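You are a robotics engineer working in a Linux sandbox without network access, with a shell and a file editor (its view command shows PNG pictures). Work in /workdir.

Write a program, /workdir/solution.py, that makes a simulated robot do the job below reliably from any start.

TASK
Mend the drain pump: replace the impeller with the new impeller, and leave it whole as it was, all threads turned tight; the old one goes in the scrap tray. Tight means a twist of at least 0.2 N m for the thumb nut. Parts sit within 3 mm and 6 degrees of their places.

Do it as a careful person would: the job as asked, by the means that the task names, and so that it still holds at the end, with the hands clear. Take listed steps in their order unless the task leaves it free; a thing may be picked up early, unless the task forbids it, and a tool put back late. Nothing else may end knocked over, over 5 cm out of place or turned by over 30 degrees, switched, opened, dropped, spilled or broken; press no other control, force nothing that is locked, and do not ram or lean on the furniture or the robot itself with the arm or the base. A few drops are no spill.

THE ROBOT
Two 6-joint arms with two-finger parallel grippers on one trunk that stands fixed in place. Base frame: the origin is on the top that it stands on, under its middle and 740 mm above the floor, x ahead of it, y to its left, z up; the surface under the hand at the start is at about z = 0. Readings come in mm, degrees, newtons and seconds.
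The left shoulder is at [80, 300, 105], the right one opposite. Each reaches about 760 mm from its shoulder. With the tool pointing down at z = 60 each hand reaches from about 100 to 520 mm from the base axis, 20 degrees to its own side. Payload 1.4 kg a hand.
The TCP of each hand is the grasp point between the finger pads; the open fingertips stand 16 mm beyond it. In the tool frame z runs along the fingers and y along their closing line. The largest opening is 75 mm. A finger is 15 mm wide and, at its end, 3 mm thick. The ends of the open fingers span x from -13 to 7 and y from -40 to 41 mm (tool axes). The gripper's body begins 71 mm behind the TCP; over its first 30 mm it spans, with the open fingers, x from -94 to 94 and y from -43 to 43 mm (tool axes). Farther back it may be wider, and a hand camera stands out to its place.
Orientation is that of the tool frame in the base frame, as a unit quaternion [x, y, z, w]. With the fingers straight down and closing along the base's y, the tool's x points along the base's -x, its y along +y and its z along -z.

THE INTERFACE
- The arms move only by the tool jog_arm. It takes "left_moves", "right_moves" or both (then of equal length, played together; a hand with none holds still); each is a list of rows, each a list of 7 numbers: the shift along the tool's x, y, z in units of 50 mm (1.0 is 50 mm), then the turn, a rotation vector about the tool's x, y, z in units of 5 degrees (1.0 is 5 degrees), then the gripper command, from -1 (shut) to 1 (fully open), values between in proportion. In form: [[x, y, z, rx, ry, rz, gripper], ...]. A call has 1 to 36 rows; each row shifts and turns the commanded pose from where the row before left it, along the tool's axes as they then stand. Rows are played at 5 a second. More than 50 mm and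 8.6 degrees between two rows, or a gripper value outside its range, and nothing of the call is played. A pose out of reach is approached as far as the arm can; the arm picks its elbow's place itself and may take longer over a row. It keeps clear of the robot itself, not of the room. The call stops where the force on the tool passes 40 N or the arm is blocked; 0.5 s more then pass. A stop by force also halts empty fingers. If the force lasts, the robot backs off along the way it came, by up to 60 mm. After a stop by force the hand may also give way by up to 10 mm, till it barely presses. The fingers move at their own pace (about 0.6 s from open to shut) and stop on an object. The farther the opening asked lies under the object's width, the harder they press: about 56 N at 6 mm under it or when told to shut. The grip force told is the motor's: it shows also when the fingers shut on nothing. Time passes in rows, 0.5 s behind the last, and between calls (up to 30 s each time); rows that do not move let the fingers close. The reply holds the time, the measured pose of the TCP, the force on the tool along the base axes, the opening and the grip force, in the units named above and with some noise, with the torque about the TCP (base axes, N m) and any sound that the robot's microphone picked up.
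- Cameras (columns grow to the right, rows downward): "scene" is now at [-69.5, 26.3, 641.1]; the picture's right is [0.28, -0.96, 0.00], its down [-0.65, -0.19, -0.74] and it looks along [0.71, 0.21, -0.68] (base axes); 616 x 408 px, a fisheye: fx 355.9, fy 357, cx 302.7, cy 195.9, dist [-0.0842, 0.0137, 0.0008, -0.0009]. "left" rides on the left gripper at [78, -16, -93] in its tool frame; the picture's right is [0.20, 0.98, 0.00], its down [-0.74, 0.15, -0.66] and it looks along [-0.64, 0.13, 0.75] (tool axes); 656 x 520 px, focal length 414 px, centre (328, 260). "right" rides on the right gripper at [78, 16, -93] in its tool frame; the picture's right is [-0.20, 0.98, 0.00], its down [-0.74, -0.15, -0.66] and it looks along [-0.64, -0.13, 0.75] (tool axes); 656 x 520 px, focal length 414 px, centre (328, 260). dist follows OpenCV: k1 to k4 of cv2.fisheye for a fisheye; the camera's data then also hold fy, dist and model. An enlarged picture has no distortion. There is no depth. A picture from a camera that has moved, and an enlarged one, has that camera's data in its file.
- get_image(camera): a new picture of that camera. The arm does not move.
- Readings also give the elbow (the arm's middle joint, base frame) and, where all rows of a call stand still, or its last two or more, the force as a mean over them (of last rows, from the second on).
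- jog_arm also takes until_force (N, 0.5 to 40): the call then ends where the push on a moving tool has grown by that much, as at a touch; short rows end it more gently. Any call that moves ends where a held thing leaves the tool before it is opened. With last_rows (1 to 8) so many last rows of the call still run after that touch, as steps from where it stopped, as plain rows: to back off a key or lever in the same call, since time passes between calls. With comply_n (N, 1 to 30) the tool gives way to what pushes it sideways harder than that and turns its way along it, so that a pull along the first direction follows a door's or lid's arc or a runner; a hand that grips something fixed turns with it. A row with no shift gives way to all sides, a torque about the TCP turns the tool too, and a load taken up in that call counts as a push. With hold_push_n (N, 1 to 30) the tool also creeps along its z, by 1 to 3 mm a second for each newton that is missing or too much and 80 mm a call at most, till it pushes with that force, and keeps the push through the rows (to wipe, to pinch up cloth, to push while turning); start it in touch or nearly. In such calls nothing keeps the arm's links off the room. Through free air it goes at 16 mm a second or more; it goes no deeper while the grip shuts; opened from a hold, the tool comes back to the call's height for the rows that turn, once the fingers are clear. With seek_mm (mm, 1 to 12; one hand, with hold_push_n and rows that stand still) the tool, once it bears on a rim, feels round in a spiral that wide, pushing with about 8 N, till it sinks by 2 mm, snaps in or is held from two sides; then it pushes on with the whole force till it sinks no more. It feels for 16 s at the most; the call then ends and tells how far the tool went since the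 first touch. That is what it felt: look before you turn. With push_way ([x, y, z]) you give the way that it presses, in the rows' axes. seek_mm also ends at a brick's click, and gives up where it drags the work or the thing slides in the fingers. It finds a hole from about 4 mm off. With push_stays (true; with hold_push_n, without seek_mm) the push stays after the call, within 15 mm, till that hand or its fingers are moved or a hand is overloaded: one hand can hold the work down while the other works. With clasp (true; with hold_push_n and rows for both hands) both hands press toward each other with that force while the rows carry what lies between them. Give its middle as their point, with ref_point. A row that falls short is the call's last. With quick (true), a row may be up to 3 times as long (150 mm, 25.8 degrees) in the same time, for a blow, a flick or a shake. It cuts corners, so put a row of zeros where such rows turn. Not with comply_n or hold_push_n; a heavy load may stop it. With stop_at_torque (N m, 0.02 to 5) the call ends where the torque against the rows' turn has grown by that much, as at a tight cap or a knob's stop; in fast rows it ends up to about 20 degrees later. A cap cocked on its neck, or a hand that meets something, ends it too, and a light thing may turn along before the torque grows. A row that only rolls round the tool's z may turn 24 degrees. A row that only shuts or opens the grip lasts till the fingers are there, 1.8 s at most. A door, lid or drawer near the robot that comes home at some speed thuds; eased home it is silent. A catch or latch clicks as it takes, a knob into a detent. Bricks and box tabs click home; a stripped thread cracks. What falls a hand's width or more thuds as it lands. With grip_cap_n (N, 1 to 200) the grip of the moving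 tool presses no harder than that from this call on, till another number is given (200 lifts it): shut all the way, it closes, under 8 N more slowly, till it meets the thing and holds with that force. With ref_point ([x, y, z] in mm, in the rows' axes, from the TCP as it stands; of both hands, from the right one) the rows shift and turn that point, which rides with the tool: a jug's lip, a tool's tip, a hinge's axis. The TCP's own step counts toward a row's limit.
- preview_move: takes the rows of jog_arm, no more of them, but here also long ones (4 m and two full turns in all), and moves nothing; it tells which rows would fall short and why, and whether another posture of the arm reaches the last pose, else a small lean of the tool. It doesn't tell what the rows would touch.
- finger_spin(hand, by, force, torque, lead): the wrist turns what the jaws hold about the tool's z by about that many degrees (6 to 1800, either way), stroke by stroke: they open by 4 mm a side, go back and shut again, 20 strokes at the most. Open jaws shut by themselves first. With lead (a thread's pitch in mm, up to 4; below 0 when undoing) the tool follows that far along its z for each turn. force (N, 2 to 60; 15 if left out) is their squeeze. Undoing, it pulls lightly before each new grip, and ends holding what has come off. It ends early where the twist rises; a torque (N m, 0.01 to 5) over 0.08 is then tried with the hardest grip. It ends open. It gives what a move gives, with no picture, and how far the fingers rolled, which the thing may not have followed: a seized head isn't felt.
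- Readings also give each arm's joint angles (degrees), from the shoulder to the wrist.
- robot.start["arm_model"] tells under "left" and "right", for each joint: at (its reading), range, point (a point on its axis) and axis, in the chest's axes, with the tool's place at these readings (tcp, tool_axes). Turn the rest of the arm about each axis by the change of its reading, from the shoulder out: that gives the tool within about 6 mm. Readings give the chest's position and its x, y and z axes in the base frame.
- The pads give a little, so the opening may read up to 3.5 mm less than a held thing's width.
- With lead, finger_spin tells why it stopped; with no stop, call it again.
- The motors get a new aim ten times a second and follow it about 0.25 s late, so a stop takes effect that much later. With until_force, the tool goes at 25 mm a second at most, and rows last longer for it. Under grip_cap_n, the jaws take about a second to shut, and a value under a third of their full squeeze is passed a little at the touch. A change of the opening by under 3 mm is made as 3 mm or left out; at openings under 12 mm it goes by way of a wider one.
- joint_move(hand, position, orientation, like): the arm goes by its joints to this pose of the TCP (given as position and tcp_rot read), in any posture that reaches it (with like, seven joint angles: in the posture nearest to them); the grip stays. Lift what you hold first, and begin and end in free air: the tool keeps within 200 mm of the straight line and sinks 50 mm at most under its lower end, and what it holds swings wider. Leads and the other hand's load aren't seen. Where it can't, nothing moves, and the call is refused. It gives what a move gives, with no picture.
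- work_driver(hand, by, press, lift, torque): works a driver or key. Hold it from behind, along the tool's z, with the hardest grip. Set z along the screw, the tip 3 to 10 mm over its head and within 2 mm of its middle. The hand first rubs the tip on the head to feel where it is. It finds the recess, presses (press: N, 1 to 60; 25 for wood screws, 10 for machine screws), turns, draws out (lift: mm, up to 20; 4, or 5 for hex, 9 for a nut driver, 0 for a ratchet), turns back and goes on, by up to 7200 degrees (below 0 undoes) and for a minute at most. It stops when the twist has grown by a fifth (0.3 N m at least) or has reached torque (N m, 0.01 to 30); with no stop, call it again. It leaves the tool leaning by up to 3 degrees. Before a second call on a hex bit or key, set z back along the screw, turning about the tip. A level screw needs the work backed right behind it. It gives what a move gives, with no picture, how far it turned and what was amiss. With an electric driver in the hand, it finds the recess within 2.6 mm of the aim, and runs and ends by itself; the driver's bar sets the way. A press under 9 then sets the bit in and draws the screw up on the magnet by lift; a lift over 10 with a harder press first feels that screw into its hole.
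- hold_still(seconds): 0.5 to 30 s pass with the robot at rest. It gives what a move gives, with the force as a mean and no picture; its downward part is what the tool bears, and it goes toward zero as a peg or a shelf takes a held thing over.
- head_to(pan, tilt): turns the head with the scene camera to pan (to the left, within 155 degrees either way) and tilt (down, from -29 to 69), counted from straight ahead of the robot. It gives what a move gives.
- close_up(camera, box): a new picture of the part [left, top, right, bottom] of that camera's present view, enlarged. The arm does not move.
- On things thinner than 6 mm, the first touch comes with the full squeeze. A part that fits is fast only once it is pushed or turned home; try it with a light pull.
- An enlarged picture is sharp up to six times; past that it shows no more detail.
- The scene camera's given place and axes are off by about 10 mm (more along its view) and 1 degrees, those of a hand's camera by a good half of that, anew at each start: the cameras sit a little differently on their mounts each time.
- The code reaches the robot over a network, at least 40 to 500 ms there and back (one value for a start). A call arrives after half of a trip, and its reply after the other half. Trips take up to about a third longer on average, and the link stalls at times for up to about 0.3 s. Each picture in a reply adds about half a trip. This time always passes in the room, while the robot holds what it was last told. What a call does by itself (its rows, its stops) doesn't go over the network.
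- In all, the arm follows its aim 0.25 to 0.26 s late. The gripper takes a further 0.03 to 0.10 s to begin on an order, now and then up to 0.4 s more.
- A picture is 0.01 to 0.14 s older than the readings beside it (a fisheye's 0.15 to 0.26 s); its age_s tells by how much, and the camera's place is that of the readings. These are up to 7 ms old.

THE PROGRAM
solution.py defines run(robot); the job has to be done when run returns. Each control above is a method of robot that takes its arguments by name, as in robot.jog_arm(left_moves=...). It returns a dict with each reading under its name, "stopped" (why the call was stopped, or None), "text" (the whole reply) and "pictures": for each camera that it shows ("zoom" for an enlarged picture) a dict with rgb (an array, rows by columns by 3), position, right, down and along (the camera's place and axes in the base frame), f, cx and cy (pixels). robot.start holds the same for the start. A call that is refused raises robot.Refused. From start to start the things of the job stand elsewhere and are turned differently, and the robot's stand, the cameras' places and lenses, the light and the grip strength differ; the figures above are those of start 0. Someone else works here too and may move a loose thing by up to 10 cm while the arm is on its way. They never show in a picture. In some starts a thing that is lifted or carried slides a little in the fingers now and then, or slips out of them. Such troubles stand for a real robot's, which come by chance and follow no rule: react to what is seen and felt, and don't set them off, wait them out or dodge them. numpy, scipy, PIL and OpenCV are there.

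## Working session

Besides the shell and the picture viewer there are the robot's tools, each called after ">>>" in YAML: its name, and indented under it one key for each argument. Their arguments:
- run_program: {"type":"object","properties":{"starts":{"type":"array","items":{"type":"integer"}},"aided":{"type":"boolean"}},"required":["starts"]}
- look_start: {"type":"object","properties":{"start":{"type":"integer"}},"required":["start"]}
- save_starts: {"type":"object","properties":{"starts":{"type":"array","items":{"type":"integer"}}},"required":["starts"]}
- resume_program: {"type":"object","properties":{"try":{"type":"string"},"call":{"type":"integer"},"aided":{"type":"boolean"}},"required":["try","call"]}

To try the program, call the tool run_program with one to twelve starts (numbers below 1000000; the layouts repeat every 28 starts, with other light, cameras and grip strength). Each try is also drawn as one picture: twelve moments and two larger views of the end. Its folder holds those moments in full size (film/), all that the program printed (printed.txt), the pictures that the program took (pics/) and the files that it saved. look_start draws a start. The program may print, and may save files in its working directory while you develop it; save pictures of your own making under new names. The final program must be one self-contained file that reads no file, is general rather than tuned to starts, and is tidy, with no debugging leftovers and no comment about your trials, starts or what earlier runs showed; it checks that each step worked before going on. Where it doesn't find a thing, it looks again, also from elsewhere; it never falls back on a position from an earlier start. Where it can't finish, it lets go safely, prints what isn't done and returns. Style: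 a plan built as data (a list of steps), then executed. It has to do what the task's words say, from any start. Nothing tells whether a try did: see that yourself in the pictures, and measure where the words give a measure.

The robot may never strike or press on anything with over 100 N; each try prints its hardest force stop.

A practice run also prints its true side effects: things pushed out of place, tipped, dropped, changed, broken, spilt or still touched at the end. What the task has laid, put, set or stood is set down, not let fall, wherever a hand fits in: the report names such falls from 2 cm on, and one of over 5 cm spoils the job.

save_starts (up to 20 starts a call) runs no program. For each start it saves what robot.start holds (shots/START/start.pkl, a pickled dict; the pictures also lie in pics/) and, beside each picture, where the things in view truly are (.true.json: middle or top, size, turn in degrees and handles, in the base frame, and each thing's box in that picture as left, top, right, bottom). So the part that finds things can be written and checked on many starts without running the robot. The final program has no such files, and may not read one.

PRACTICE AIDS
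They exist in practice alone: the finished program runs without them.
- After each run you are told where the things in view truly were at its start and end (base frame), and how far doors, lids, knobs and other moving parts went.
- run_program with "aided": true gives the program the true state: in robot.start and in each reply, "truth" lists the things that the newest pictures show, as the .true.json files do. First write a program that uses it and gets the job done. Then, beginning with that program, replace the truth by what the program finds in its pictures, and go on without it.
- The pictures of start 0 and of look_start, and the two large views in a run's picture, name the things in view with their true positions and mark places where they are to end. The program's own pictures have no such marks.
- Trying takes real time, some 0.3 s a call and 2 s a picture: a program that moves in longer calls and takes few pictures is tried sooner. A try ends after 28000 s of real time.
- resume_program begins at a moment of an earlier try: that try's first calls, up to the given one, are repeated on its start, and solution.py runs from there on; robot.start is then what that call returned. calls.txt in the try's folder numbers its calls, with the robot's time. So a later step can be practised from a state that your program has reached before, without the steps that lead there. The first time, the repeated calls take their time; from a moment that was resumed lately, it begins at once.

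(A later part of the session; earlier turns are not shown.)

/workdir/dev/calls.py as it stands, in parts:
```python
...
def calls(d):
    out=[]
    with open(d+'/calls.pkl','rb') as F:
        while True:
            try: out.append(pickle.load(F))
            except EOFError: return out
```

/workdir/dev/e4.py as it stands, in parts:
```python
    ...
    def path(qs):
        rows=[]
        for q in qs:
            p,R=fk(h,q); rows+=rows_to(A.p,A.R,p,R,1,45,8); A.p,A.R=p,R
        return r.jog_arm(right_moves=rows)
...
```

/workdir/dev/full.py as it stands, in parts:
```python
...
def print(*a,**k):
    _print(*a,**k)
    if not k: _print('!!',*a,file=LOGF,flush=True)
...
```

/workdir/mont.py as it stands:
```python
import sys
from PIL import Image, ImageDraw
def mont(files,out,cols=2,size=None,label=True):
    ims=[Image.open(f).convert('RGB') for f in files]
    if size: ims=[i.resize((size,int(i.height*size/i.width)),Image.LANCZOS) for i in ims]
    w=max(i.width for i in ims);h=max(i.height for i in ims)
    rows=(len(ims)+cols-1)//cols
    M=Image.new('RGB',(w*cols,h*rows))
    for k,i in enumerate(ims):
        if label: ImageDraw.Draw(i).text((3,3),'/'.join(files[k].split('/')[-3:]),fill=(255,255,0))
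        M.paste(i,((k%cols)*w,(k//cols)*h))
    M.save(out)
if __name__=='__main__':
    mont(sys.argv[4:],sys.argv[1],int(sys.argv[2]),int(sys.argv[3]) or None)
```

View /workdir/runs/030_start16/film.png

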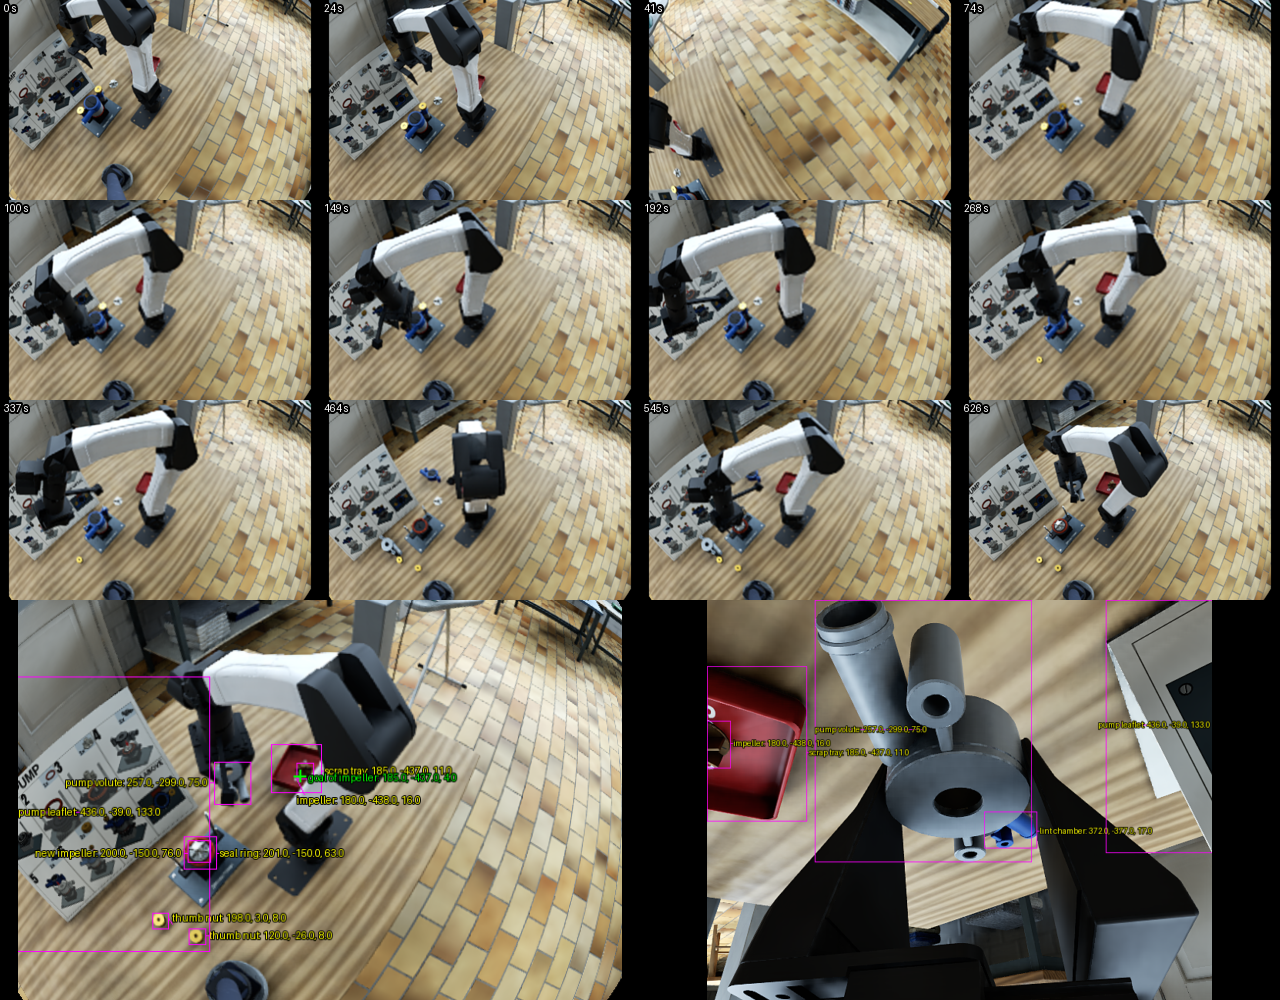

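```bash
cd /workdir && sed -n '/STEP 12 /,$p' runs/030_start16/log.txt | cut -c1-230 | grep -vE "get_image|  > " | head -60; echo ......;  sed -n '/STEP 12 /,$p' runs/030_start9/log.txt | cut -c1-230 | grep -vE "get_image|  > " | head -50
```

```text
==== STEP 12 fit volute at call 395 t550.8 wall 823
  < choose_grasp ['right', (array([ 7., -0., 26.]), 0)]
#396 t553.9 jog_ar r n9 [240.1, -61.7, 185.4] F [-1.7, -4.8, -3.5] [-0.06, 0.12, 0.11] w 74.8 0.1 
#397 t556.9 jog_ar r n12 [268.9, -5.1, 88.9] F [1.3, -0.7, 2.1] [-0.04, 0.1, 0.06] w 74.8 0.0 
   fit 398.1 sight score 0.93 n 361 moved [ 0.6   0.79 -3.49  0.38 -0.34 -0.82] sd [0.35 0.16 0.35 0.34 0.26 0.15] 0.8s
#399 t559.1 jog_ar r n3 [267.5, -7.2, 57.3] F [-1.8, -3.1, 1.8] [-0.07, -0.01, 0.06] w 74.8 0.1 
   fit 400.1 sight score 0.87 n 504 moved [ 0.33 -0.51  0.2  -0.01 -0.12 -0.18] sd [0.27 0.11 0.22 0.21 0.17 0.1 ] 1.0s
#401 t561.8 jog_ar r n4 [267.3, -6.7, 29.0] F [-0.8, -0.6, 2.2] [-0.09, 0.01, -0.01] w 74.8 0.0 
   fit 402.1 sight score 0.72 n 643 moved [-0.33 -0.17 -0.65  0.17  0.1   0.09] sd [0.2  0.09 0.13 0.16 0.12 0.09] 0.2s
#403 t563.0 jog_ar r n1 [267.1, -6.5, 29.0] F [-1.4, -1.6, 0.2] [-0.02, 0.06, -0.02] w 74.8 0.0 
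#404 t563.8 jog_ar r n1 [266.1, -6.1, 27.5] F [-0.3, -1.8, 2.3] [-0.08, 0.07, 0.06] w 74.8 0.1 
#405 t564.6 jog_ar r n1 [267.2, -4.8, 28.2] F [1.5, -0.2, 0.3] [-0.09, 0.06, 0.04] w 74.8 0.1 
#406 t565.4 jog_ar r n1 [267.6, -4.0, 27.9] F [-0.3, -1.6, -0.3] [0.01, 0.03, 0.05] w 74.8 0.1 
#407 t566.5 jog_ar r n1 [267.8, -4.1, 28.0] F [-2.6, -3.2, -0.6] [0.0, 0.01, 0.02] w 55.0 50.1 
#408 t567.4 jog_ar r n1 [265.6, -6.5, 35.5] F [2.2, 1.8, -2.3] [0.05, -0.03, 0.03] w 55.0 49.9 
#409 t569.2 jog_ar r n6 [266.3, -6.2, 82.0] F [1.4, 1.6, -1.2] [0.01, -0.03, 0.03] w 55.0 48.8 
   fit 410.1 measure score 0.35 n 604 moved [0.15 0.16 0.53 0.01 1.04 0.99] sd [0.23 0.13 0.17 0.29 0.22 0.17] 0.2s
   fit 410.2 measure score 0.38 n 603 moved [0.32 0.22 0.42 0.07 2.21 2.33] sd [0.24 0.14 0.17 0.28 0.2  0.14] 1.2s
!! fit volute: the volute is not in the fingers as it should be
  < choose_spin [np.float64(17.44104199329096), (array([ 212., -149.,   65.]), -88)]
#411 t575.7 jog_ar r n20 [290.7, -33.0, 241.4] F [2.0, 3.4, 1.1] [-0.1, 0.1, -0.04] w 55.0 49.5 
#412 t577.1 jog_ar r n4 [238.1, -109.5, 195.6] F [2.9, 4.2, 3.4] [0.02, -0.07, -0.02] w 55.0 49.0 
   fit 413.1 sight score 0.87 n 79 moved [ 2.48  6.35  1.16  0.94 -0.14 -0.24] sd [1.11 1.13 1.68 0.3  0.4  1.07] 0.4s
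   fit 413.2 measure score 0.42 n 600 moved [-0.39  0.14 -0.04  0.55  1.55  0.27] sd [0.18 0.12 0.14 0.29 0.18 0.17] 0.2s
   fit 413.3 measure score 0.46 n 602 moved [-0.64  0.06 -0.12 -0.27  2.55  1.93] sd [0.17 0.12 0.13 0.28 0.17 0.14] 1.1s
!! fit volute: the volute is not in the fingers as it should be
  < choose_spin [np.float64(17.44104199329096), (array([ 212., -149.,   65.]), -88)]
#414 t580.0 jog_ar r n2 [202.7, -152.1, 180.7] F [-2.4, 0.6, -2.5] [0.04, -0.14, -0.13] w 55.0 49.1 
   fit 415.1 sight score 0.63 n 269 moved [-3.78 -3.01  1.59 -0.47  0.94 -0.19] sd [0.56 0.28 0.84 0.23 0.19 0.32] 1.4s
   fit 415.2 measure score 0.43 n 593 moved [-0.19  0.16  0.07  0.18  1.95  1.88] sd [0.25 0.12 0.17 0.29 0.2  0.16] 0.2s
   fit 415.3 measure score 0.48 n 595 moved [-0.36  0.1   0.01 -0.28  2.4   2.23] sd [0.24 0.12 0.16 0.28 0.19 0.15] 1.1s
!! fit volute: the volute is not in the fingers as it should be
  < choose_spin [np.float64(17.44104199329096), (array([ 212., -149.,   65.]), -88)]
#416 t583.9 jog_ar r n1 [201.9, -152.4, 181.4] F [-0.2, 2.7, 1.1] [-0.07, 0.04, -0.08] w 55.0 49.3 
   fit 417.1 sight score 0.65 n 269 moved [ 0.8  -0.97 -0.01 -0.15 -0.09 -0.04] sd [0.41 0.26 0.59 0.21 0.15 0.29] 1.4s
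   fit 417.2 measure score 0.39 n 592 moved [-0.42  0.1  -0.05  0.4   1.6   0.45] sd [0.22 0.13 0.16 0.29 0.22 0.19] 0.2s
   fit 417.3 measure score 0.47 n 593 moved [-0.2   0.11  0.11 -0.28  2.37  2.26] sd [0.23 0.12 0.16 0.29 0.19 0.14] 1.1s
!! fit volute: the volute is not in the fingers as it should be
  < choose_spin [np.float64(17.44104199329096), (array([ 212., -149.,   65.]), -88)]
#418 t587.7 jog_ar r n1 [201.9, -153.5, 180.8] F [1.8, 3.6, 2.5] [-0.11, -0.02, -0.09] w 55.0 49.1 
   fit 419.1 sight score 0.63 n 271 moved [ 0.32 -0.15  0.15 -0.03 -0.04  0.01] sd [0.37 0.25 0.54 0.2  0.14 0.27] 1.5s
   fit 419.2 measure score 0.38 n 592 moved [-0.18  0.14  0.08  0.16  1.96 -0.01] sd [0.23 0.13 0.16 0.29 0.23 0.18] 0.2s
   fit 419.3 measure score 0.48 n 598 moved [-0.25  0.09  0.09 -0.36  2.42  2.22] sd [0.23 0.12 0.16 0.28 0.19 0.14] 1.1s
!! fit volute: the volute is not in the fingers as it should be
   BELIEF [('pump', [211.8, -149.3, 0.0], -88), ('scrap tra', [180.4, -452.1, 0.0], -73), ('leaflet', [362.9, -17.1, 0.0], -99), ('new impel', [211.8, -149.3, 64.0], -88), ('old impel', [178.5, -450.4, 4.0], 105), ('volute', [211.
   offsets [array([ 0.27,  0.09, -0.28,  0.2 ,  2.54, -1.03]), array([-0.63,  1.42, -1.04,  0.05,  1.59, -1.86])]
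   TRUTH [('seal ring', [201.0, -150.0, 63.0], -90.0, 0), ('pump volute', [200.0, -155.0, 169.0], -93.0, 2), ('lint chamber', [372.0, -377.0, 17.0], 177.0, 0), ('new impeller', [200.0, -150.0, 76.0], 30.0, 0), ('thumb nut', [198.0
==== STEP 99 recover at call 419 t587.7 wall 880
   BELIEF [('pump', [211.8, -149.3, 0.0], -88), ('scrap tra', [180.4, -452.1, 0.0], -73), ('leaflet', [362.9, -17.1, 0.0], -99), ('new impel', [211.8, -149.3, 64.0], -88), ('old impel', [178.5, -450.4, 4.0], 105), ('volute', [211.
   offsets [array([ 0.27,  0.09, -0.28,  0.2 ,  2.54, -1.03]), array([-0.63,  1.42, -1.04,  0.05,  1.59, -1.86])]
   TRUTH [('seal ring', [201.0, -150.0, 63.0], -90.0, 0), ('pump volute', [200.0, -155.0, 169.0], -93.0, 2), ('lint chamber', [372.0, -377.0, 17.0], 177.0, 0), ('new impeller', [200.0, -150.0, 76.0], 30.0, 0), ('thumb nut', [198.0
==== STEP 18 clear hands at call 419 t587.7 wall 880
  < choose_spin [np.float64(29.50042623978127), (array([ 270., -310.,    0.]), 150)]
#420 t592.8 jog_ar r n6 [326.8, -202.6, 235.7] F [3.1, 0.2, 3.6] [0.02, 0.11, 0.13] w 55.0 49.2 
#421 t597.0 jog_ar r n18 [259.7, -299.4, 84.7] F [2.7, 0.9, 1.9] [0.07, -0.01, 0.06] w 55.0 48.8 
   fit 422.1 measure score 0.42 n 596 moved [-0.46  0.1  -0.   -0.34  2.41  1.99] sd [0.27 0.13 0.18 0.29 0.22 0.15] 0.2s
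   fit 422.2 measure score 0.44 n 595 moved [-0.73  0.04 -0.08 -0.52  2.74  2.18] sd [0.24 0.13 0.17 0.3  0.19 0.14] 1.3s
!! clear hands: the volute is not in the fingers as it should be
  < choose_spin [np.float64(41.343495633546304), (array([ 270., -310.,    0.]), -120)]
#423 t601.4 jog_ar r n9 [260.1, -326.6, 104.8] F [0.8, 0.7, -3.8] [-0.06, -0.05, -0.08] w 55.0 49.7 
......
==== STEP 12 fit volute at call 373 t532.4 wall 830
  < choose_grasp ['right', (array([-6.,  0., 26.]), 180)]
#374 t535.9 jog_ar r n10 [203.0, -120.5, 176.4] F [0.9, 0.2, 0.3] [-0.03, 0.07, 0.09] w 74.9 0.1 
#375 t539.1 jog_ar r n13 [257.2, -315.9, 77.5] F [0.9, 1.0, 1.9] [0.02, 0.1, 0.0] w 74.9 0.0 
   fit 376.1 sight score 0.90 n 416 moved [ 4.13 -0.42 -0.55 -0.98 -1.51  0.7 ] sd [0.39 0.19 0.42 0.38 0.26 0.12] 1.0s
#377 t541.3 jog_ar r n2 [259.2, -318.0, 50.8] F [0.5, -1.3, 2.5] [0.07, 0.07, 0.01] w 74.9 0.0 
   fit 378.1 sight score 0.93 n 467 moved [ 1.18 -0.11 -0.56 -0.33 -0.31  0.14] sd [0.29 0.12 0.26 0.24 0.17 0.09] 1.1s
#379 t544.0 jog_ar r n4 [258.7, -317.2, 21.5] F [0.2, -2.3, 2.5] [0.05, 0.07, 0.04] w 74.9 0.1 
   fit 380.1 sight score 0.90 n 525 moved [ 0.87  0.1   0.26 -0.04 -0.08 -0.01] sd [0.26 0.1  0.18 0.19 0.13 0.09] 0.2s
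#381 t545.2 jog_ar r n1 [259.1, -317.4, 21.2] F [2.7, -0.4, -0.5] [0.01, 0.04, -0.07] w 74.9 0.0 
#382 t546.0 jog_ar r n1 [259.2, -317.1, 21.2] F [0.0, 0.7, -1.6] [-0.01, 0.02, -0.01] w 74.9 0.1 
#383 t546.8 jog_ar r n1 [260.0, -317.0, 21.1] F [-1.5, -0.6, 0.3] [0.0, 0.08, 0.01] w 74.9 0.0 
#384 t547.8 jog_ar r n1 [260.2, -317.1, 21.1] F [-0.1, 0.0, -0.7] [-0.01, 0.04, 0.02] w 55.1 53.5 
#385 t548.6 jog_ar r n1 [257.7, -316.4, 30.0] F [-0.2, -0.8, -4.5] [0.0, -0.04, 0.03] w 55.1 53.4 
#386 t550.4 jog_ar r n6 [258.4, -316.3, 73.8] F [1.2, -0.8, -0.8] [0.01, 0.01, 0.05] w 55.1 53.7 
   fit 387.1 measure score 0.91 n 481 moved [ 0.84  0.28 -0.2   0.2  -0.2  -0.15] sd [0.26 0.11 0.19 0.22 0.13 0.09] 0.2s
  < choose_spin [np.float64(18.243834536419286), (array([  91., -103.,   65.]), 90)]
#388 t554.8 jog_ar r n15 [170.6, -72.8, 202.9] F [-0.7, -3.3, -4.3] [0.1, -0.06, 0.01] w 54.7 50.0 
#389 t556.0 jog_ar r n3 [107.3, -112.5, 171.3] F [2.9, 3.4, 2.2] [0.09, -0.08, 0.02] w 54.7 50.1 
   fit 390.1 sight score 0.75 n 414 moved [-3.2   8.77  1.62  1.75  0.06 -0.61] sd [0.39 0.13 0.53 0.14 0.19 0.2 ] 1.7s
   fit 390.2 measure score 0.43 n 472 moved [-1.27  0.14 -0.19  0.03  0.42 -1.01] sd [0.34 0.16 0.25 0.33 0.22 0.16] 0.2s
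   fit 390.3 measure score 0.44 n 472 moved [-1.65 -0.01 -0.03 -0.42  1.09 -1.15] sd [0.33 0.15 0.26 0.33 0.22 0.15] 1.0s
!! fit volute: the volute is not in the fingers as it should be
  < choose_spin [np.float64(15.06778659172602), (array([  91., -103.,   65.]), 90)]
#391 t559.9 jog_ar r n1 [105.1, -114.6, 172.1] F [-1.7, -0.4, -4.6] [0.03, -0.04, -0.01] w 54.7 50.8 
   fit 392.1 sight score 0.74 n 434 moved [-0.81  0.18  0.2   0.13  0.15 -0.13] sd [0.31 0.11 0.44 0.11 0.16 0.16] 1.7s
   fit 392.2 measure score 0.43 n 472 moved [-1.26  0.13 -0.23  0.01  0.45 -0.96] sd [0.33 0.16 0.25 0.33 0.21 0.16] 0.2s
   fit 392.3 measure score 0.44 n 472 moved [-1.6   0.01 -0.03 -0.46  1.03 -1.  ] sd [0.33 0.17 0.26 0.34 0.23 0.16] 1.0s
!! fit volute: the volute is not in the fingers as it should be
  < choose_spin [np.float64(14.307028495413988), (array([  91., -103.,   65.]), 90)]
#393 t563.9 jog_ar r n1 [106.5, -114.0, 172.7] F [-1.8, -0.7, -3.9] [-0.01, 0.04, 0.02] w 54.7 50.2 
   fit 394.1 sight score 0.74 n 430 moved [-0.09  0.27 -0.02  0.06  0.07 -0.02] sd [0.27 0.1  0.39 0.09 0.13 0.15] 1.7s
   fit 394.2 measure score 0.43 n 469 moved [-1.33  0.1  -0.19  0.02  0.46 -1.03] sd [0.33 0.15 0.25 0.31 0.22 0.16] 0.2s
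   fit 394.3 measure score 0.43 n 468 moved [-1.48  0.1  -0.09 -0.05  0.56 -1.15] sd [0.33 0.15 0.25 0.32 0.22 0.16] 1.0s
!! fit volute: the volute is not in the fingers as it should be
  < choose_spin [np.float64(14.364697811771293), (array([  91., -103.,   65.]), 90)]
#395 t567.9 jog_ar r n1 [106.6, -113.3, 173.5] F [-0.6, 0.6, -0.7] [-0.06, -0.01, -0.08] w 54.7 50.8 
   fit 396.1 sight score 0.75 n 422 moved [ 0.22 -0.05  0.07  0.02 -0.01 -0.04] sd [0.27 0.1  0.39 0.09 0.12 0.14] 1.8s
   fit 396.2 measure score 0.43 n 472 moved [-1.29  0.11 -0.21 -0.03  0.49 -1.04] sd [0.35 0.16 0.26 0.32 0.22 0.15] 0.2s
   fit 396.3 measure score 0.44 n 475 moved [-1.5   0.08 -0.08 -0.15  0.65 -1.12] sd [0.34 0.16 0.26 0.33 0.22 0.15] 1.1s
!! fit volute: the volute is not in the fingers as it should be
  < choose_spin [np.float64(14.359459213771913), (array([  91., -103.,   65.]), 90)]
#397 t572.1 jog_ar r n1 [105.4, -112.8, 173.5] F [0.7, -1.7, -2.6] [0.01, -0.01, 0.01] w 54.7 50.5 
   fit 398.1 sight score 0.75 n 422 moved [ 0.37  0.65  0.13  0.09 -0.03 -0.01] sd [0.26 0.1  0.39 0.09 0.12 0.15] 1.9s
   fit 398.2 measure score 0.41 n 469 moved [-1.11  0.19 -0.27 -0.    0.44 -0.94] sd [0.36 0.17 0.26 0.34 0.23 0.16] 0.2s
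   fit 398.3 measure score 0.43 n 471 moved [-1.46  0.09 -0.08 -0.18  0.65 -1.14] sd [0.35 0.16 0.26 0.34 0.23 0.15] 1.1s
!! fit volute: the volute is not in the fingers as it should be
   BELIEF [('pump', [90.6, -102.7, 0.0], 90), ('scrap tra', [245.8, 94.8, 0.0], -14), ('leaflet', [496.5, 190.6, 0.0], -93), ('new impel', [90.6, -102.7, 64.0], -30), ('old impel', [245.9, 94.9, 4.0], 106), ('volute', [90.7, -103.
   offsets [array([-0.09,  0.81, -0.15,  2.67,  0.21,  1.38]), array([ 6.91, -1.9 ,  0.98, -1.48,  4.73,  7.52])]
   TRUTH [('seal ring', [101.0, -100.0, 63.0], 90.0, 0), ('pump volute', [102.0, -96.0, 166.0], 83.0, 1), ('lint chamber', [356.0, -118.0, 17.0], 29.0, 0), ('new impeller', [100.0, -100.0, 76.0], -150.0, 0), ('thumb nut', [232.0, 
```

```bash
cd /workdir && python mont.py /tmp/m.png 3 656 runs/030_start16/fit0402_1.jpg runs/030_start16/fit0410_1.jpg runs/030_start16/fit0410_2.jpg runs/030_start9/fit0387_1.jpg runs/030_start9/fit0390_1.jpg runs/030_start9/fit0390_3.jpg; grep -A1 BELIEF runs/030_start9/log.txt | grep offsets
```

```text
   offsets [array([0., 0., 0., 0., 0., 0.]), array([0., 0., 0., 0., 0., 0.])]
   offsets [array([-0.24,  0.26,  0.15,  2.8 ,  0.31,  1.34]), array([ 0.13,  0.  ,  0.  ,  0.03, -0.07, -0.03])]
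   offsets [array([-0.24,  0.26,  0.15,  2.8 ,  0.31,  1.34]), array([ 0.13,  0.  ,  0.  ,  0.03, -0.07, -0.03])]
   offsets [array([-0.24,  0.26,  0.15,  2.8 ,  0.31,  1.34]), array([ 0.13,  0.  ,  0.  ,  0.03, -0.07, -0.03])]
   offsets [array([0.02, 0.26, 0.15, 2.74, 0.17, 1.28]), array([ 7.46, -1.62,  0.23,  0.07,  3.78,  8.31])]
   offsets [array([0.02, 0.26, 0.15, 2.74, 0.17, 1.28]), array([ 7.46, -1.49,  0.18, -0.17,  3.78,  8.33])]
   offsets [array([0.02, 0.26, 0.15, 2.74, 0.17, 1.28]), array([ 5.83, -1.33,  0.65, -1.16,  3.31,  6.74])]
   offsets [array([0.02, 0.26, 0.15, 2.74, 0.17, 1.28]), array([ 5.59, -2.01,  0.24, -0.66,  3.17,  6.77])]
   offsets [array([0.02, 0.26, 0.15, 2.74, 0.17, 1.28]), array([ 6.28, -1.43,  0.96, -1.8 ,  4.07,  6.89])]
   offsets [array([0.02, 0.26, 0.15, 2.74, 0.17, 1.28]), array([ 5.41, -1.26, -0.06, -0.22,  3.22,  7.68])]
   offsets [array([-0.09,  0.81, -0.15,  2.67,  0.27,  1.44]), array([ 5.67, -1.26, -0.06, -0.22,  3.36,  7.74])]
   offsets [array([-0.09,  0.81, -0.15,  2.67,  0.21,  1.38]), array([ 6.73, -1.94,  0.71, -1.72,  4.97,  7.75])]
   offsets [array([-0.09,  0.81, -0.15,  2.67,  0.21,  1.38]), array([ 6.91, -1.9 ,  0.98, -1.48,  4.73,  7.52])]
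   offsets [array([-0.09,  0.81, -0.15,  2.67,  0.21,  1.38]), array([ 6.91, -1.9 ,  0.98, -1.48,  4.73,  7.52])]
   offsets [array([-0.09,  0.81, -0.15,  2.67,  0.21,  1.38]), array([ 6.54, -1.5 ,  0.39, -0.89,  3.34,  7.79])]
```

View /tmp/m.png

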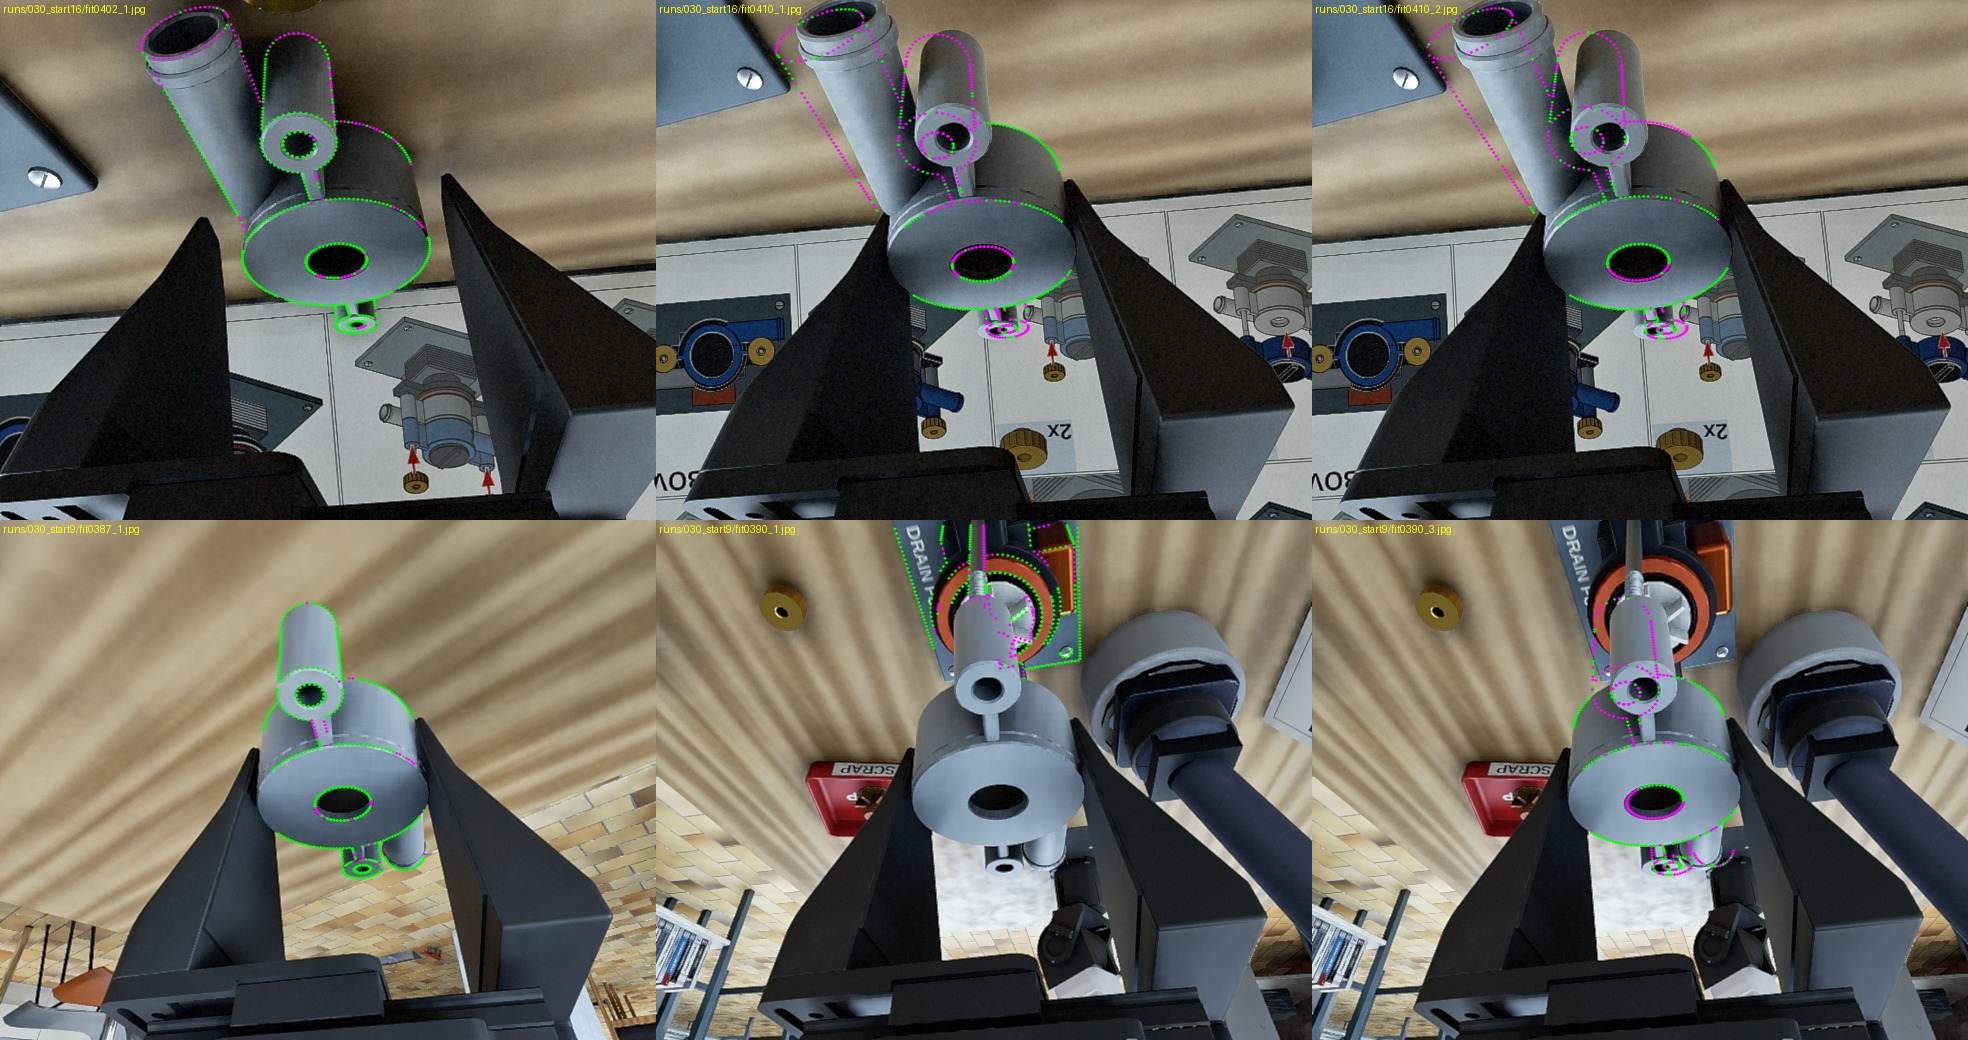

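```bash
cd /workdir && sed -n '/STEP 10 /,/STEP 11 /p' runs/030_start16/log.txt | cut -c1-200 | grep -vE "get_image" | sed -n '22,100p'; grep -o "('pump leaflet[^)]*)" runs/030_start16/log.txt | uniq -c; grep -n "TRUTH" runs/030_start16/log.txt | grep -n -o "^[0-9]*:\|('pump leaflet[^)]*)" | paste - - | head -20
```

```text
   fit 294.1 sight score 0.62 n 620 moved [ 0.04 -0.4   0.23  0.02 -0.04 -0.05] sd [0.21 0.08 0.2  0.06 0.12 0.07] 0.3s
   fit 294.2 measure score 0.72 n 146 moved [-0.19 -0.42 -0.01  0.02 -0.03  0.33] sd [0.62 0.17 0.54 0.29 0.29 0.7 ] 0.1s
   fit 294.3 measure score 0.78 n 145 moved [-0.3  -0.33 -0.18  0.07 -0.31  0.14] sd [0.73 0.24 0.63 0.71 0.79 0.78] 0.8s
  < seat True 0.0 [([200.0, -150.0, 76.0], -90.0)]
#295 t447.2 jog_ar r n1 [199.5, -154.1, 95.2] F [-1.1, -1.7, -1.9] [0.0, -0.03, -0.04] w 32.6 0.0 
#296 t448.2 jog_ar r n1 [199.4, -153.8, 94.7] F [0.8, -2.7, 0.2] [0.05, 0.07, 0.0] w 14.1 48.8 
#297 t449.0 jog_ar r n1 [199.1, -155.1, 95.1] F [-3.9, -3.6, -13.6] [0.33, -0.22, -0.03] w 14.1 49.3 
#298 t449.8 jog_ar r n1 [200.0, -154.0, 110.5] F [1.9, -0.8, -3.8] [0.11, -0.09, 0.07] w 14.1 49.5  heard: pop
  > lift_off right old impeller 
#299 t452.2 jog_ar r n9 [200.6, -155.1, 183.2] F [-2.3, -2.2, -4.3] [0.06, -0.04, 0.01] w 14.1 49.2 
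   fit 300.1 measure score 0.87 n 147 moved [-1.49 -0.23 -0.73  0.25 -0.34 -0.38] sd [0.53 0.13 0.51 0.65 0.77 0.53] 0.1s
  > choose_spin old impeller  
  < choose_spin [np.float64(28.258693241615102), (array([ 192., -444.,    4.]), 105)]
  > carry old impeller 
#301 t455.3 jog_ar r n9 [336.4, -308.6, 234.3] F [4.8, -0.4, 5.2] [0.02, 0.17, 0.06] w 14.1 48.7 
#302 t459.7 jog_ar r n19 [193.3, -425.3, 87.2] F [2.2, 0.6, 2.0] [0.0, -0.02, 0.08] w 14.1 49.4 
   fit 303.1 sight score 0.68 n 106 moved [ -8.76 -14.09 -16.34  -1.96   3.7   -0.32] sd [2.18 0.23 0.57 1.03 0.64 0.32] 1.0s
   fit 304.1 measure score 0.83 n 146 moved [ 0.27 -0.09  0.2  -0.3   0.19 -0.09] sd [0.54 0.18 0.55 0.74 0.81 0.57] 0.1s
  > set_down old impeller 
#305 t461.9 jog_ar r n1 [182.9, -423.9, 85.9] F [-2.3, 5.3, -3.1] [-0.11, -0.06, 0.04] w 14.1 49.2 
#306 t462.8 jog_ar r n1 [183.8, -425.1, 81.6] F [3.5, -2.0, 3.5] [0.11, 0.08, 0.07] w 14.1 49.4 
#307 t463.6 jog_ar r n1 [182.8, -424.4, 78.2] F [1.7, -0.1, 1.0] [0.08, 0.02, 0.01] w 14.1 49.9 
#308 t464.4 jog_ar r n1 [183.2, -424.0, 67.1] F [-0.1, 0.0, 2.3] [0.14, 0.08, 0.03] w 14.1 48.8 
#309 t465.2 jog_ar r n1 [183.0, -423.7, 58.0] F [-1.0, 0.5, 3.0] [0.04, 0.06, -0.01] w 14.1 49.1 
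#310 t466.0 jog_ar r n1 [181.8, -422.4, 46.7] F [-0.8, -0.5, 2.2] [0.05, 0.07, -0.01] w 14.1 49.1 
#311 t466.8 jog_ar r n1 [181.5, -422.1, 37.2] F [-4.0, 0.1, 0.1] [0.1, 0.06, 0.07] w 14.1 49.6 
#312 t467.6 jog_ar r n1 [181.6, -422.2, 36.0] F [-5.7, 1.2, 12.3] [-0.12, -0.04, 0.01] w 14.1 49.0 
!! scrap old impeller, scrap tray: the old impeller does not come down as it should
  > recover
  > withdraw left
  > withdraw right
#313 t469.0 jog_ar r n4 [183.2, -423.2, 72.5] F [0.6, -0.6, -3.8] [-0.06, -0.05, -0.02] w 14.1 49.3 
  > choose_spin old impeller  
  < choose_spin [np.float64(26.663939554403882), (array([ 190., -452.,    4.]), 105)]
  > carry old impeller 
#314 t469.9 jog_ar r n1 [183.8, -423.9, 71.8] F [-1.4, 1.7, 0.3] [-0.02, 0.03, 0.1] w 14.1 49.0 
   fit 315.1 sight score 0.61 n 165 moved [18.64  1.06 -0.05 -0.04 -0.89  0.86] sd [0.29 0.17 0.47 1.09 0.48 0.21] 1.2s
   fit 316.1 measure score 0.85 n 148 moved [ 0.31 -0.13  0.51 -0.25  0.14 -0.25] sd [0.53 0.15 0.53 0.66 0.77 0.54] 0.1s
  > set_down old impeller 
#317 t472.3 jog_ar r n1 [189.1, -440.1, 67.8] F [-0.2, 4.4, -2.1] [0.09, 0.04, -0.04] w 14.1 49.4 
#318 t473.1 jog_ar r n1 [190.2, -441.0, 66.0] F [1.4, -0.5, 1.9] [0.11, 0.06, 0.0] w 14.1 49.3 
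#319 t473.9 jog_ar r n1 [189.5, -439.5, 61.9] F [0.1, -1.0, 1.3] [0.12, 0.02, 0.03] w 14.1 49.1 
#320 t474.7 jog_ar r n1 [188.1, -438.4, 51.7] F [-0.8, -0.1, 2.9] [0.08, 0.07, 0.05] w 14.1 48.8 
#321 t475.5 jog_ar r n1 [186.7, -437.6, 41.3] F [-0.1, -0.7, 2.5] [0.06, 0.06, 0.0] w 14.1 48.9 
#322 t476.2 jog_ar r n1 [186.7, -437.4, 35.6] F [2.4, -2.3, 8.2] [-0.07, 0.12, 0.02] w 14.1 48.7 
#323 t477.1 jog_ar r n1 [186.2, -437.8, 35.4] F [0.9, -0.6, 12.4] [-0.13, 0.05, 0.0] w 14.1 48.9 
!! scrap old impeller, scrap tray: the old impeller does not come down as it should
  > recover
  > withdraw left
  > withdraw right
#324 t478.5 jog_ar r n4 [188.7, -439.6, 69.7] F [1.3, 0.6, -2.6] [-0.09, -0.01, -0.04] w 14.1 48.9 
  > choose_spin old impeller  
  < choose_spin [np.float64(28.10709937134969), (array([ 193., -464.,    4.]), 106)]
  > carry old impeller 
#325 t479.3 jog_ar r n1 [189.3, -439.7, 69.6] F [0.9, 2.3, 1.5] [0.0, 0.15, -0.1] w 14.1 48.7 
   fit 326.1 sight score 0.74 n 123 moved [-5.14 -1.97 -0.32 -0.06  0.2  -0.2 ] sd [1.46 0.16 0.43 1.06 0.44 0.21] 1.1s
   fit 327.1 measure score 0.78 n 148 moved [-0.43 -0.13 -0.39 -0.34  0.24 -0.03] sd [0.56 0.16 0.59 0.77 0.89 0.54] 0.1s
  > set_down old impeller 
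#328 t481.6 jog_ar r n1 [186.5, -436.9, 67.9] F [1.4, -1.9, 0.8] [0.05, 0.0, 0.01] w 14.1 48.9 
#329 t482.5 jog_ar r n1 [186.1, -435.8, 63.0] F [-1.6, 2.1, 0.2] [-0.04, 0.03, 0.02] w 14.1 48.6 
#330 t483.3 jog_ar r n1 [185.9, -436.0, 60.2] F [-0.9, -1.0, 3.1] [0.09, 0.07, 0.03] w 14.1 49.4 
#331 t484.1 jog_ar r n1 [185.3, -433.9, 48.7] F [-1.1, -0.2, 3.2] [0.08, 0.06, 0.03] w 14.1 48.8 
#332 t484.9 jog_ar r n1 [184.6, -434.0, 39.5] F [-1.1, 1.7, 2.4] [0.03, 0.07, -0.03] w 14.1 49.1 
#333 t485.7 jog_ar r n1 [184.4, -434.9, 35.7] F [1.3, 1.2, 8.8] [-0.11, 0.1, -0.04] w 14.1 49.0 
!! scrap old impeller, scrap tray: the old impeller does not come down as it should
  > recover
  > withdraw left
  > withdraw right
#334 t487.1 jog_ar r n4 [186.8, -436.4, 71.0] F [0.4, 1.2, -3.2] [-0.04, -0.06, -0.02] w 14.1 49.3 
  > choose_spin old impeller  
  < choose_spin [np.float64(28.232547045260397), (array([ 191., -461.,    4.]), 105)]
  > carry old impeller 
#335 t487.9 jog_ar r n1 [187.2, -437.1, 71.8] F [2.7, -1.4, 1.2] [0.08, 0.02, 0.02] w 14.1 48.9 
   fit 336.1 sight score 0.97 n 144 moved [ 2.75 -3.96 11.78  0.95 -3.51  1.73] sd [0.18 0.12 0.35 0.73 0.33 0.16] 1.1s
   fit 337.1 measure score 0.79 n 151 moved [-0.26 -0.09 -0.12 -0.4   0.21 -0.09] sd [0.54 0.16 0.58 0.77 0.91 0.55] 0.1s
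  > set_down old impeller 
#338 t490.2 jog_ar r n1 [179.2, -434.4, 68.8] F [3.7, -1.2, 2.7] [0.08, 0.06, -0.05] w 14.1 49.3 
#339 t491.0 jog_ar r n1 [179.5, -434.3, 64.2] F [1.4, 1.0, 0.7] [0.03, 0.01, -0.05] w 14.1 48.8 
#340 t491.8 jog_ar r n1 [179.9, -434.8, 60.4] F [1.4, 1.2, 3.5] [0.02, 0.12, -0.06] w 14.1 49.0 
      9 ('pump leaflet', [436.0, -43.0, 133.0], -98.0, 0)
      5 ('pump leaflet', [436.0, -39.0, 133.0], -98.0, 0)
1:52:	1:('pump leaflet', [436.0, -43.0, 133.0], -98.0, 0)
2:65:	2:('pump leaflet', [436.0, -43.0, 133.0], -98.0, 0)
3:85:	3:('pump leaflet', [436.0, -43.0, 133.0], -98.0, 0)
4:89:	4:('pump leaflet', [436.0, -43.0, 133.0], -98.0, 0)
5:224:	5:('pump leaflet', [436.0, -43.0, 133.0], -98.0, 0)
6:255:	6:('pump leaflet', [436.0, -43.0, 133.0], -98.0, 0)
7:413:	7:('pump leaflet', [436.0, -43.0, 133.0], -98.0, 0)
8:443:	8:('pump leaflet', [436.0, -43.0, 133.0], -98.0, 0)
9:504:	9:('pump leaflet', [436.0, -43.0, 133.0], -98.0, 0)
10:562:	10:('pump leaflet', [436.0, -39.0, 133.0], -98.0, 0)
11:689:	12:789:
12:('pump leaflet', [436.0, -39.0, 133.0], -98.0, 0)	13:874:
13:('pump leaflet', [436.0, -39.0, 133.0], -98.0, 0)	14:881:
14:('pump leaflet', [436.0, -39.0, 133.0], -98.0, 0)	15:942:
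15:('pump leaflet', [436.0, -39.0, 133.0], -98.0, 0)	
```

```bash
cd /workdir && cat > /tmp/a.py <<'E'
import sys; sys.path.insert(0,'/workdir/dev'); from calls import calls
for d in sys.argv[1:]:
    last={}
    for n,name,k,e in calls(d):
        for t in e.get('truth') or []:
            if t['name'] in('pump leaflet','scrap tray'):
                v=(t['centre'],t['yaw'])
                if last.get(t['name'],(0,))[0]!=v: print(d[-7:],n,name,t['name'],v,'before seen at',last.get(t['name'],(0,0))[1])
                last[t['name']]=(v,n)
E
python /tmp/a.py runs/030_start*; sed -n '/STEP 0 /,/STEP 2 /p' runs/030_start9/log.txt | cut -c1-250;  sed -n '/STEP 11 /,/!!/p' runs/030_start2/log.txt | cut -c1-200 | grep -vE "get_image" | tail -22
```

```text
start16 1 head_to scrap tray ([185.0, -436.0, 11.0], -75.0) before seen at 0
start16 1 head_to pump leaflet ([436.0, -43.0, 133.0], -98.0) before seen at 0
start16 256 jog_arm pump leaflet ([436.0, -39.0, 133.0], -98.0) before seen at 255
start16 334 jog_arm scrap tray ([185.0, -437.0, 11.0], -75.0) before seen at 333
_start2 1 head_to pump leaflet ([477.0, -18.0, 133.0], -90.0) before seen at 0
_start2 1 head_to scrap tray ([141.0, -164.0, 11.0], -149.0) before seen at 0
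_start4 1 head_to scrap tray ([277.0, -218.0, 11.0], -66.0) before seen at 0
_start4 1 head_to pump leaflet ([553.0, -126.0, 133.0], -84.0) before seen at 0
_start9 1 head_to scrap tray ([253.0, 97.0, 11.0], -14.0) before seen at 0
_start9 13 jog_arm pump leaflet ([-168.0, -148.0, 133.0], 88.0) before seen at 0
_start9 331 jog_arm pump leaflet ([-176.0, -146.0, 133.0], 89.0) before seen at 330
_start9 335 jog_arm pump leaflet ([-182.0, -146.0, 133.0], 89.0) before seen at 334
_start9 337 jog_arm pump leaflet ([-193.0, -146.0, 133.0], 90.0) before seen at 336
==== STEP 0 look round pump, scrap tray, leaflet, new impeller at call 0 t0.0 wall 0
#1 head_to {'pan': 0, 'tilt': 60}
#2 get_image {'camera': 'scene'}
  > search_view pump scene 
#3 close_up {'camera': 'scene', 'box': [294, 160, 479, 345]}
   fit 3.1 examine score 0.93 n 351 moved [ -15.61  -22.37    9.91    0.18   -0.03 -145.83] sd [0.4  0.58 1.59 0.24 0.18 0.25] 8.0s
   fit 3.1 examine score 0.82 n 606 moved [ 1.61  3.42  9.95  0.33  0.14 -0.15] sd [0.25 0.31 0.85 0.11 0.09 0.12] 5.9s
  > search_view scrap tray scene 
#4 close_up {'camera': 'scene', 'box': [183, 133, 326, 276]}
   fit 4.1 examine score 0.67 n 80 moved [-0.85 11.65 -0.22  0.35  0.15 60.22] sd [ 5.63  2.57 13.59  1.65  1.92  0.73] 2.1s
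   fit 4.1 examine score 0.78 n 252 moved [  5.51   2.71 -13.5   -0.23  -0.09  -0.39] sd [0.6  0.35 1.12 0.57 0.45 0.25] 2.0s
  > search_view leaflet scene 
#5 close_up {'camera': 'scene', 'box': [0, 4, 403, 408]}
   fit 5.1 examine score 0.37 n 121 moved [-87.89  69.69  -6.01  -0.25   0.49 -12.35] sd [1.38 5.06 3.59 1.95 0.98 1.47] 0.6s
   fit 5.1 examine score 0.43 n 120 moved [-2.32  3.53  1.6   0.06  0.75  0.3 ] sd [1.38 4.6  3.34 1.98 1.08 1.75] 0.4s
#6 close_up {'camera': 'scene', 'box': [91, 0, 458, 367]}
   fit 6.1 examine score 0.72 n 141 moved [-133.62    1.71   23.61    0.47   -0.79   -7.13] sd [1.71 5.13 3.11 1.98 1.18 2.29] 0.7s
   fit 6.1 examine score 0.70 n 213 moved [ 20.67 -19.29  22.72   0.39  -1.52  -2.26] sd [0.94 3.93 2.53 1.96 0.79 1.57] 0.9s
#7 close_up {'camera': 'scene', 'box': [208, 0, 616, 408]}
   fit 7.1 examine score 0.18 n 112 moved [-4.19 -3.2   0.73  0.25  0.15 -1.48] sd [3.92 6.3  4.4  1.63 1.77 2.14] 0.7s
   fit 7.1 examine score 0.37 n 111 moved [ 24.15 -14.18   3.03  -0.24  -0.78   5.77] sd [4.51 4.23 3.86 1.47 1.43 1.71] 0.5s
  > search_view new impeller scene 
#8 close_up {'camera': 'scene', 'box': [335, 294, 422, 381]}
   fit 8.1 examine score 0.92 n 218 moved [-1.18 -7.17 14.16  0.25 -0.39 20.13] sd [0.22 0.57 2.35 0.56 0.54 0.33] 1.0s
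   fit 8.1 examine score 0.93 n 218 moved [-1.12 -3.12 14.16  0.18 -0.42  0.  ] sd [0.22 0.57 2.35 0.56 0.54 0.33] 0.7s
   BELIEF [('pump', [96.4, -105.9, 0.0], 90), ('scrap tra', [253.4, 96.1, 0.0], -14), ('leaflet', [502.3, 187.4, 0.0], -93), ('new impel', [-17.5, -126.8, 0.0], -132), ('old impel', [96.4, -105.9, 64.0], 90), ('volute', [96.4, -105.9, 65.0], 90), ('l
   offsets [array([0., 0., 0., 0., 0., 0.]), array([0., 0., 0., 0., 0., 0.])]
   TRUTH [('pump volute', [100.0, -94.0, 80.0], 90.0, 0), ('lint chamber', [100.0, -107.0, 112.0], 90.0, 0), ('new impeller', [-12.0, -121.0, 12.0], 108.0, 0), ('thumb nut', [100.0, -146.0, 132.0], 90.0, 0), ('thumb nut', [100.0, -54.0, 132.0], 90.0,
==== STEP 1 get bearings at call 8 t0.0 wall 42
#9 t21.1 jog_ar l n9 [224.9, 393.8, 148.9] F [4.0, 0.9, 3.7] [-0.08, 0.06, -0.1] w 74.9 0.1 
#10 t23.5 jog_ar r n9 [223.7, -394.1, 149.8] F [3.2, 0.4, 2.7] [0.03, 0.08, -0.08] w 74.9 0.0 
#11 get_image {'camera': 'right'}
   fit 11.1 find_eye score 0.98 n 128 moved [-8.88  1.2   7.42  0.26 -0.09 -0.28] sd [0.18 0.18 0.4  0.17 0.24 0.31] 0.2s
#12 get_image {'camera': 'left'}
   fit 12.1 find_eye score 1.00 n 125 moved [ 2.26 -3.48 -2.93 -0.43 -0.32  0.18] sd [0.15 0.19 0.34 0.18 0.22 0.31] 0.3s
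#13 t31.8 jog_ar l n34 [202.7, 76.3, 139.5] F [-3.5, 3.9, -3.6] [0.06, -0.1, 0.12] w 74.9 0.1 
#14 get_image {'camera': 'left'}
   fit 14.1 sight score 0.82 n 473 moved [-11.89  -2.62   8.27  -2.27   2.92  -0.49] sd [0.51 0.35 0.29 0.18 0.2  0.26] 2.4s
   BELIEF [('pump', [90.6, -102.7, 0.0], 90), ('scrap tra', [247.6, 99.3, 0.0], -14), ('leaflet', [496.5, 190.6, 0.0], -93), ('new impel', [-23.3, -123.7, 0.0], -132), ('old impel', [90.6, -102.7, 64.0], 90), ('volute', [90.6, -102.7, 65.0], 90), ('l
   offsets [array([-0.24,  0.26,  0.15,  2.8 ,  0.31,  1.34]), array([ 0.13,  0.  ,  0.  ,  0.03, -0.07, -0.03])]
   TRUTH [('seal ring', [100.0, -100.0, 62.0], 90.0, 0), ('pump volute', [100.0, -94.0, 80.0], 90.0, 0), ('lint chamber', [100.0, -107.0, 112.0], 90.0, 0), ('new impeller', [-12.0, -121.0, 12.0], 108.0, 0), ('thumb nut', [100.0, -146.0, 132.0], 90.0,
==== STEP 2 find scrap tray at call 14 t31.8 wall 59
==== STEP 11 fit new impeller at call 378 t585.8 wall 886
  > choose_grasp new impeller  
  < choose_grasp ['left', (array([-3.,  6., 32.]), 120)]
  > come_down left new impeller 
#379 t591.9 jog_ar r n18 [224.3, -394.2, 148.0] F [1.6, 2.1, -0.6] [-0.02, 0.03, -0.04] w 32.0 0.0 
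#380 t595.7 jog_ar l n16 [277.4, 59.8, 85.3] F [-3.3, 4.2, -2.3] [0.07, 0.06, 0.07] w 32.5 0.1 
   fit 381.1 sight score 0.81 n 155 moved [ 1.83 -3.6   0.93 -0.55  0.13  1.88] sd [0.7  0.97 1.32 0.67 0.65 0.68] 0.7s
#382 t597.7 jog_ar l n3 [279.5, 57.5, 49.5] F [0.5, -1.0, 3.5] [0.05, 0.05, -0.05] w 32.5 0.0 
   fit 383.1 sight score 0.74 n 204 moved [ 0.54  0.32 -0.87 -0.08  0.18  0.24] sd [0.48 0.66 0.68 0.5  0.42 0.52] 0.7s
#384 t599.7 jog_ar l n3 [279.7, 57.1, 31.1] F [0.3, -0.2, 3.2] [0.07, 0.06, -0.06] w 32.5 0.0 
   fit 385.1 sight score 0.75 n 210 moved [ 0.59 -0.41 -0.38  0.05 -0.02 -0.13] sd [0.38 0.51 0.44 0.46 0.41 0.48] 0.1s
#386 t600.7 jog_ar l n1 [282.4, 54.8, 31.8] F [1.6, -1.6, 1.0] [0.05, 0.06, 0.01] w 32.5 0.1 
#387 t601.5 jog_ar l n1 [283.4, 56.4, 31.5] F [1.8, -2.1, 2.1] [0.03, 0.03, 0.01] w 32.5 0.0 
#388 t602.4 jog_ar l n1 [284.7, 57.4, 31.5] F [2.1, -2.4, 0.3] [0.05, 0.03, 0.01] w 32.5 0.1 
#389 t603.4 jog_ar l n1 [284.9, 57.3, 31.6] F [0.9, -1.6, 1.3] [0.11, 0.04, -0.02] w 13.8 49.1 
#390 t604.2 jog_ar l n1 [282.4, 59.4, 36.8] F [-0.6, 0.7, -4.0] [-0.03, -0.07, -0.04] w 13.8 48.6 
  > lift_off left new impeller 
#391 t606.1 jog_ar l n7 [283.4, 59.8, 83.7] F [-2.8, 2.8, -4.8] [-0.07, -0.07, 0.03] w 13.8 49.4 
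   fit 392.1 measure score 0.49 n 167 moved [ 0.24  1.74 -0.14 -0.07 -0.03 -0.17] sd [0.42 0.56 0.52 0.87 0.78 0.77] 0.1s
   fit 392.2 measure score 0.53 n 162 moved [ 3.83 -0.37 -4.24  3.48 -1.18 -2.1 ] sd [0.64 0.86 0.69 1.61 1.49 1.13] 0.7s
!! fit new impeller: the new impeller is not in the fingers as it should be
```

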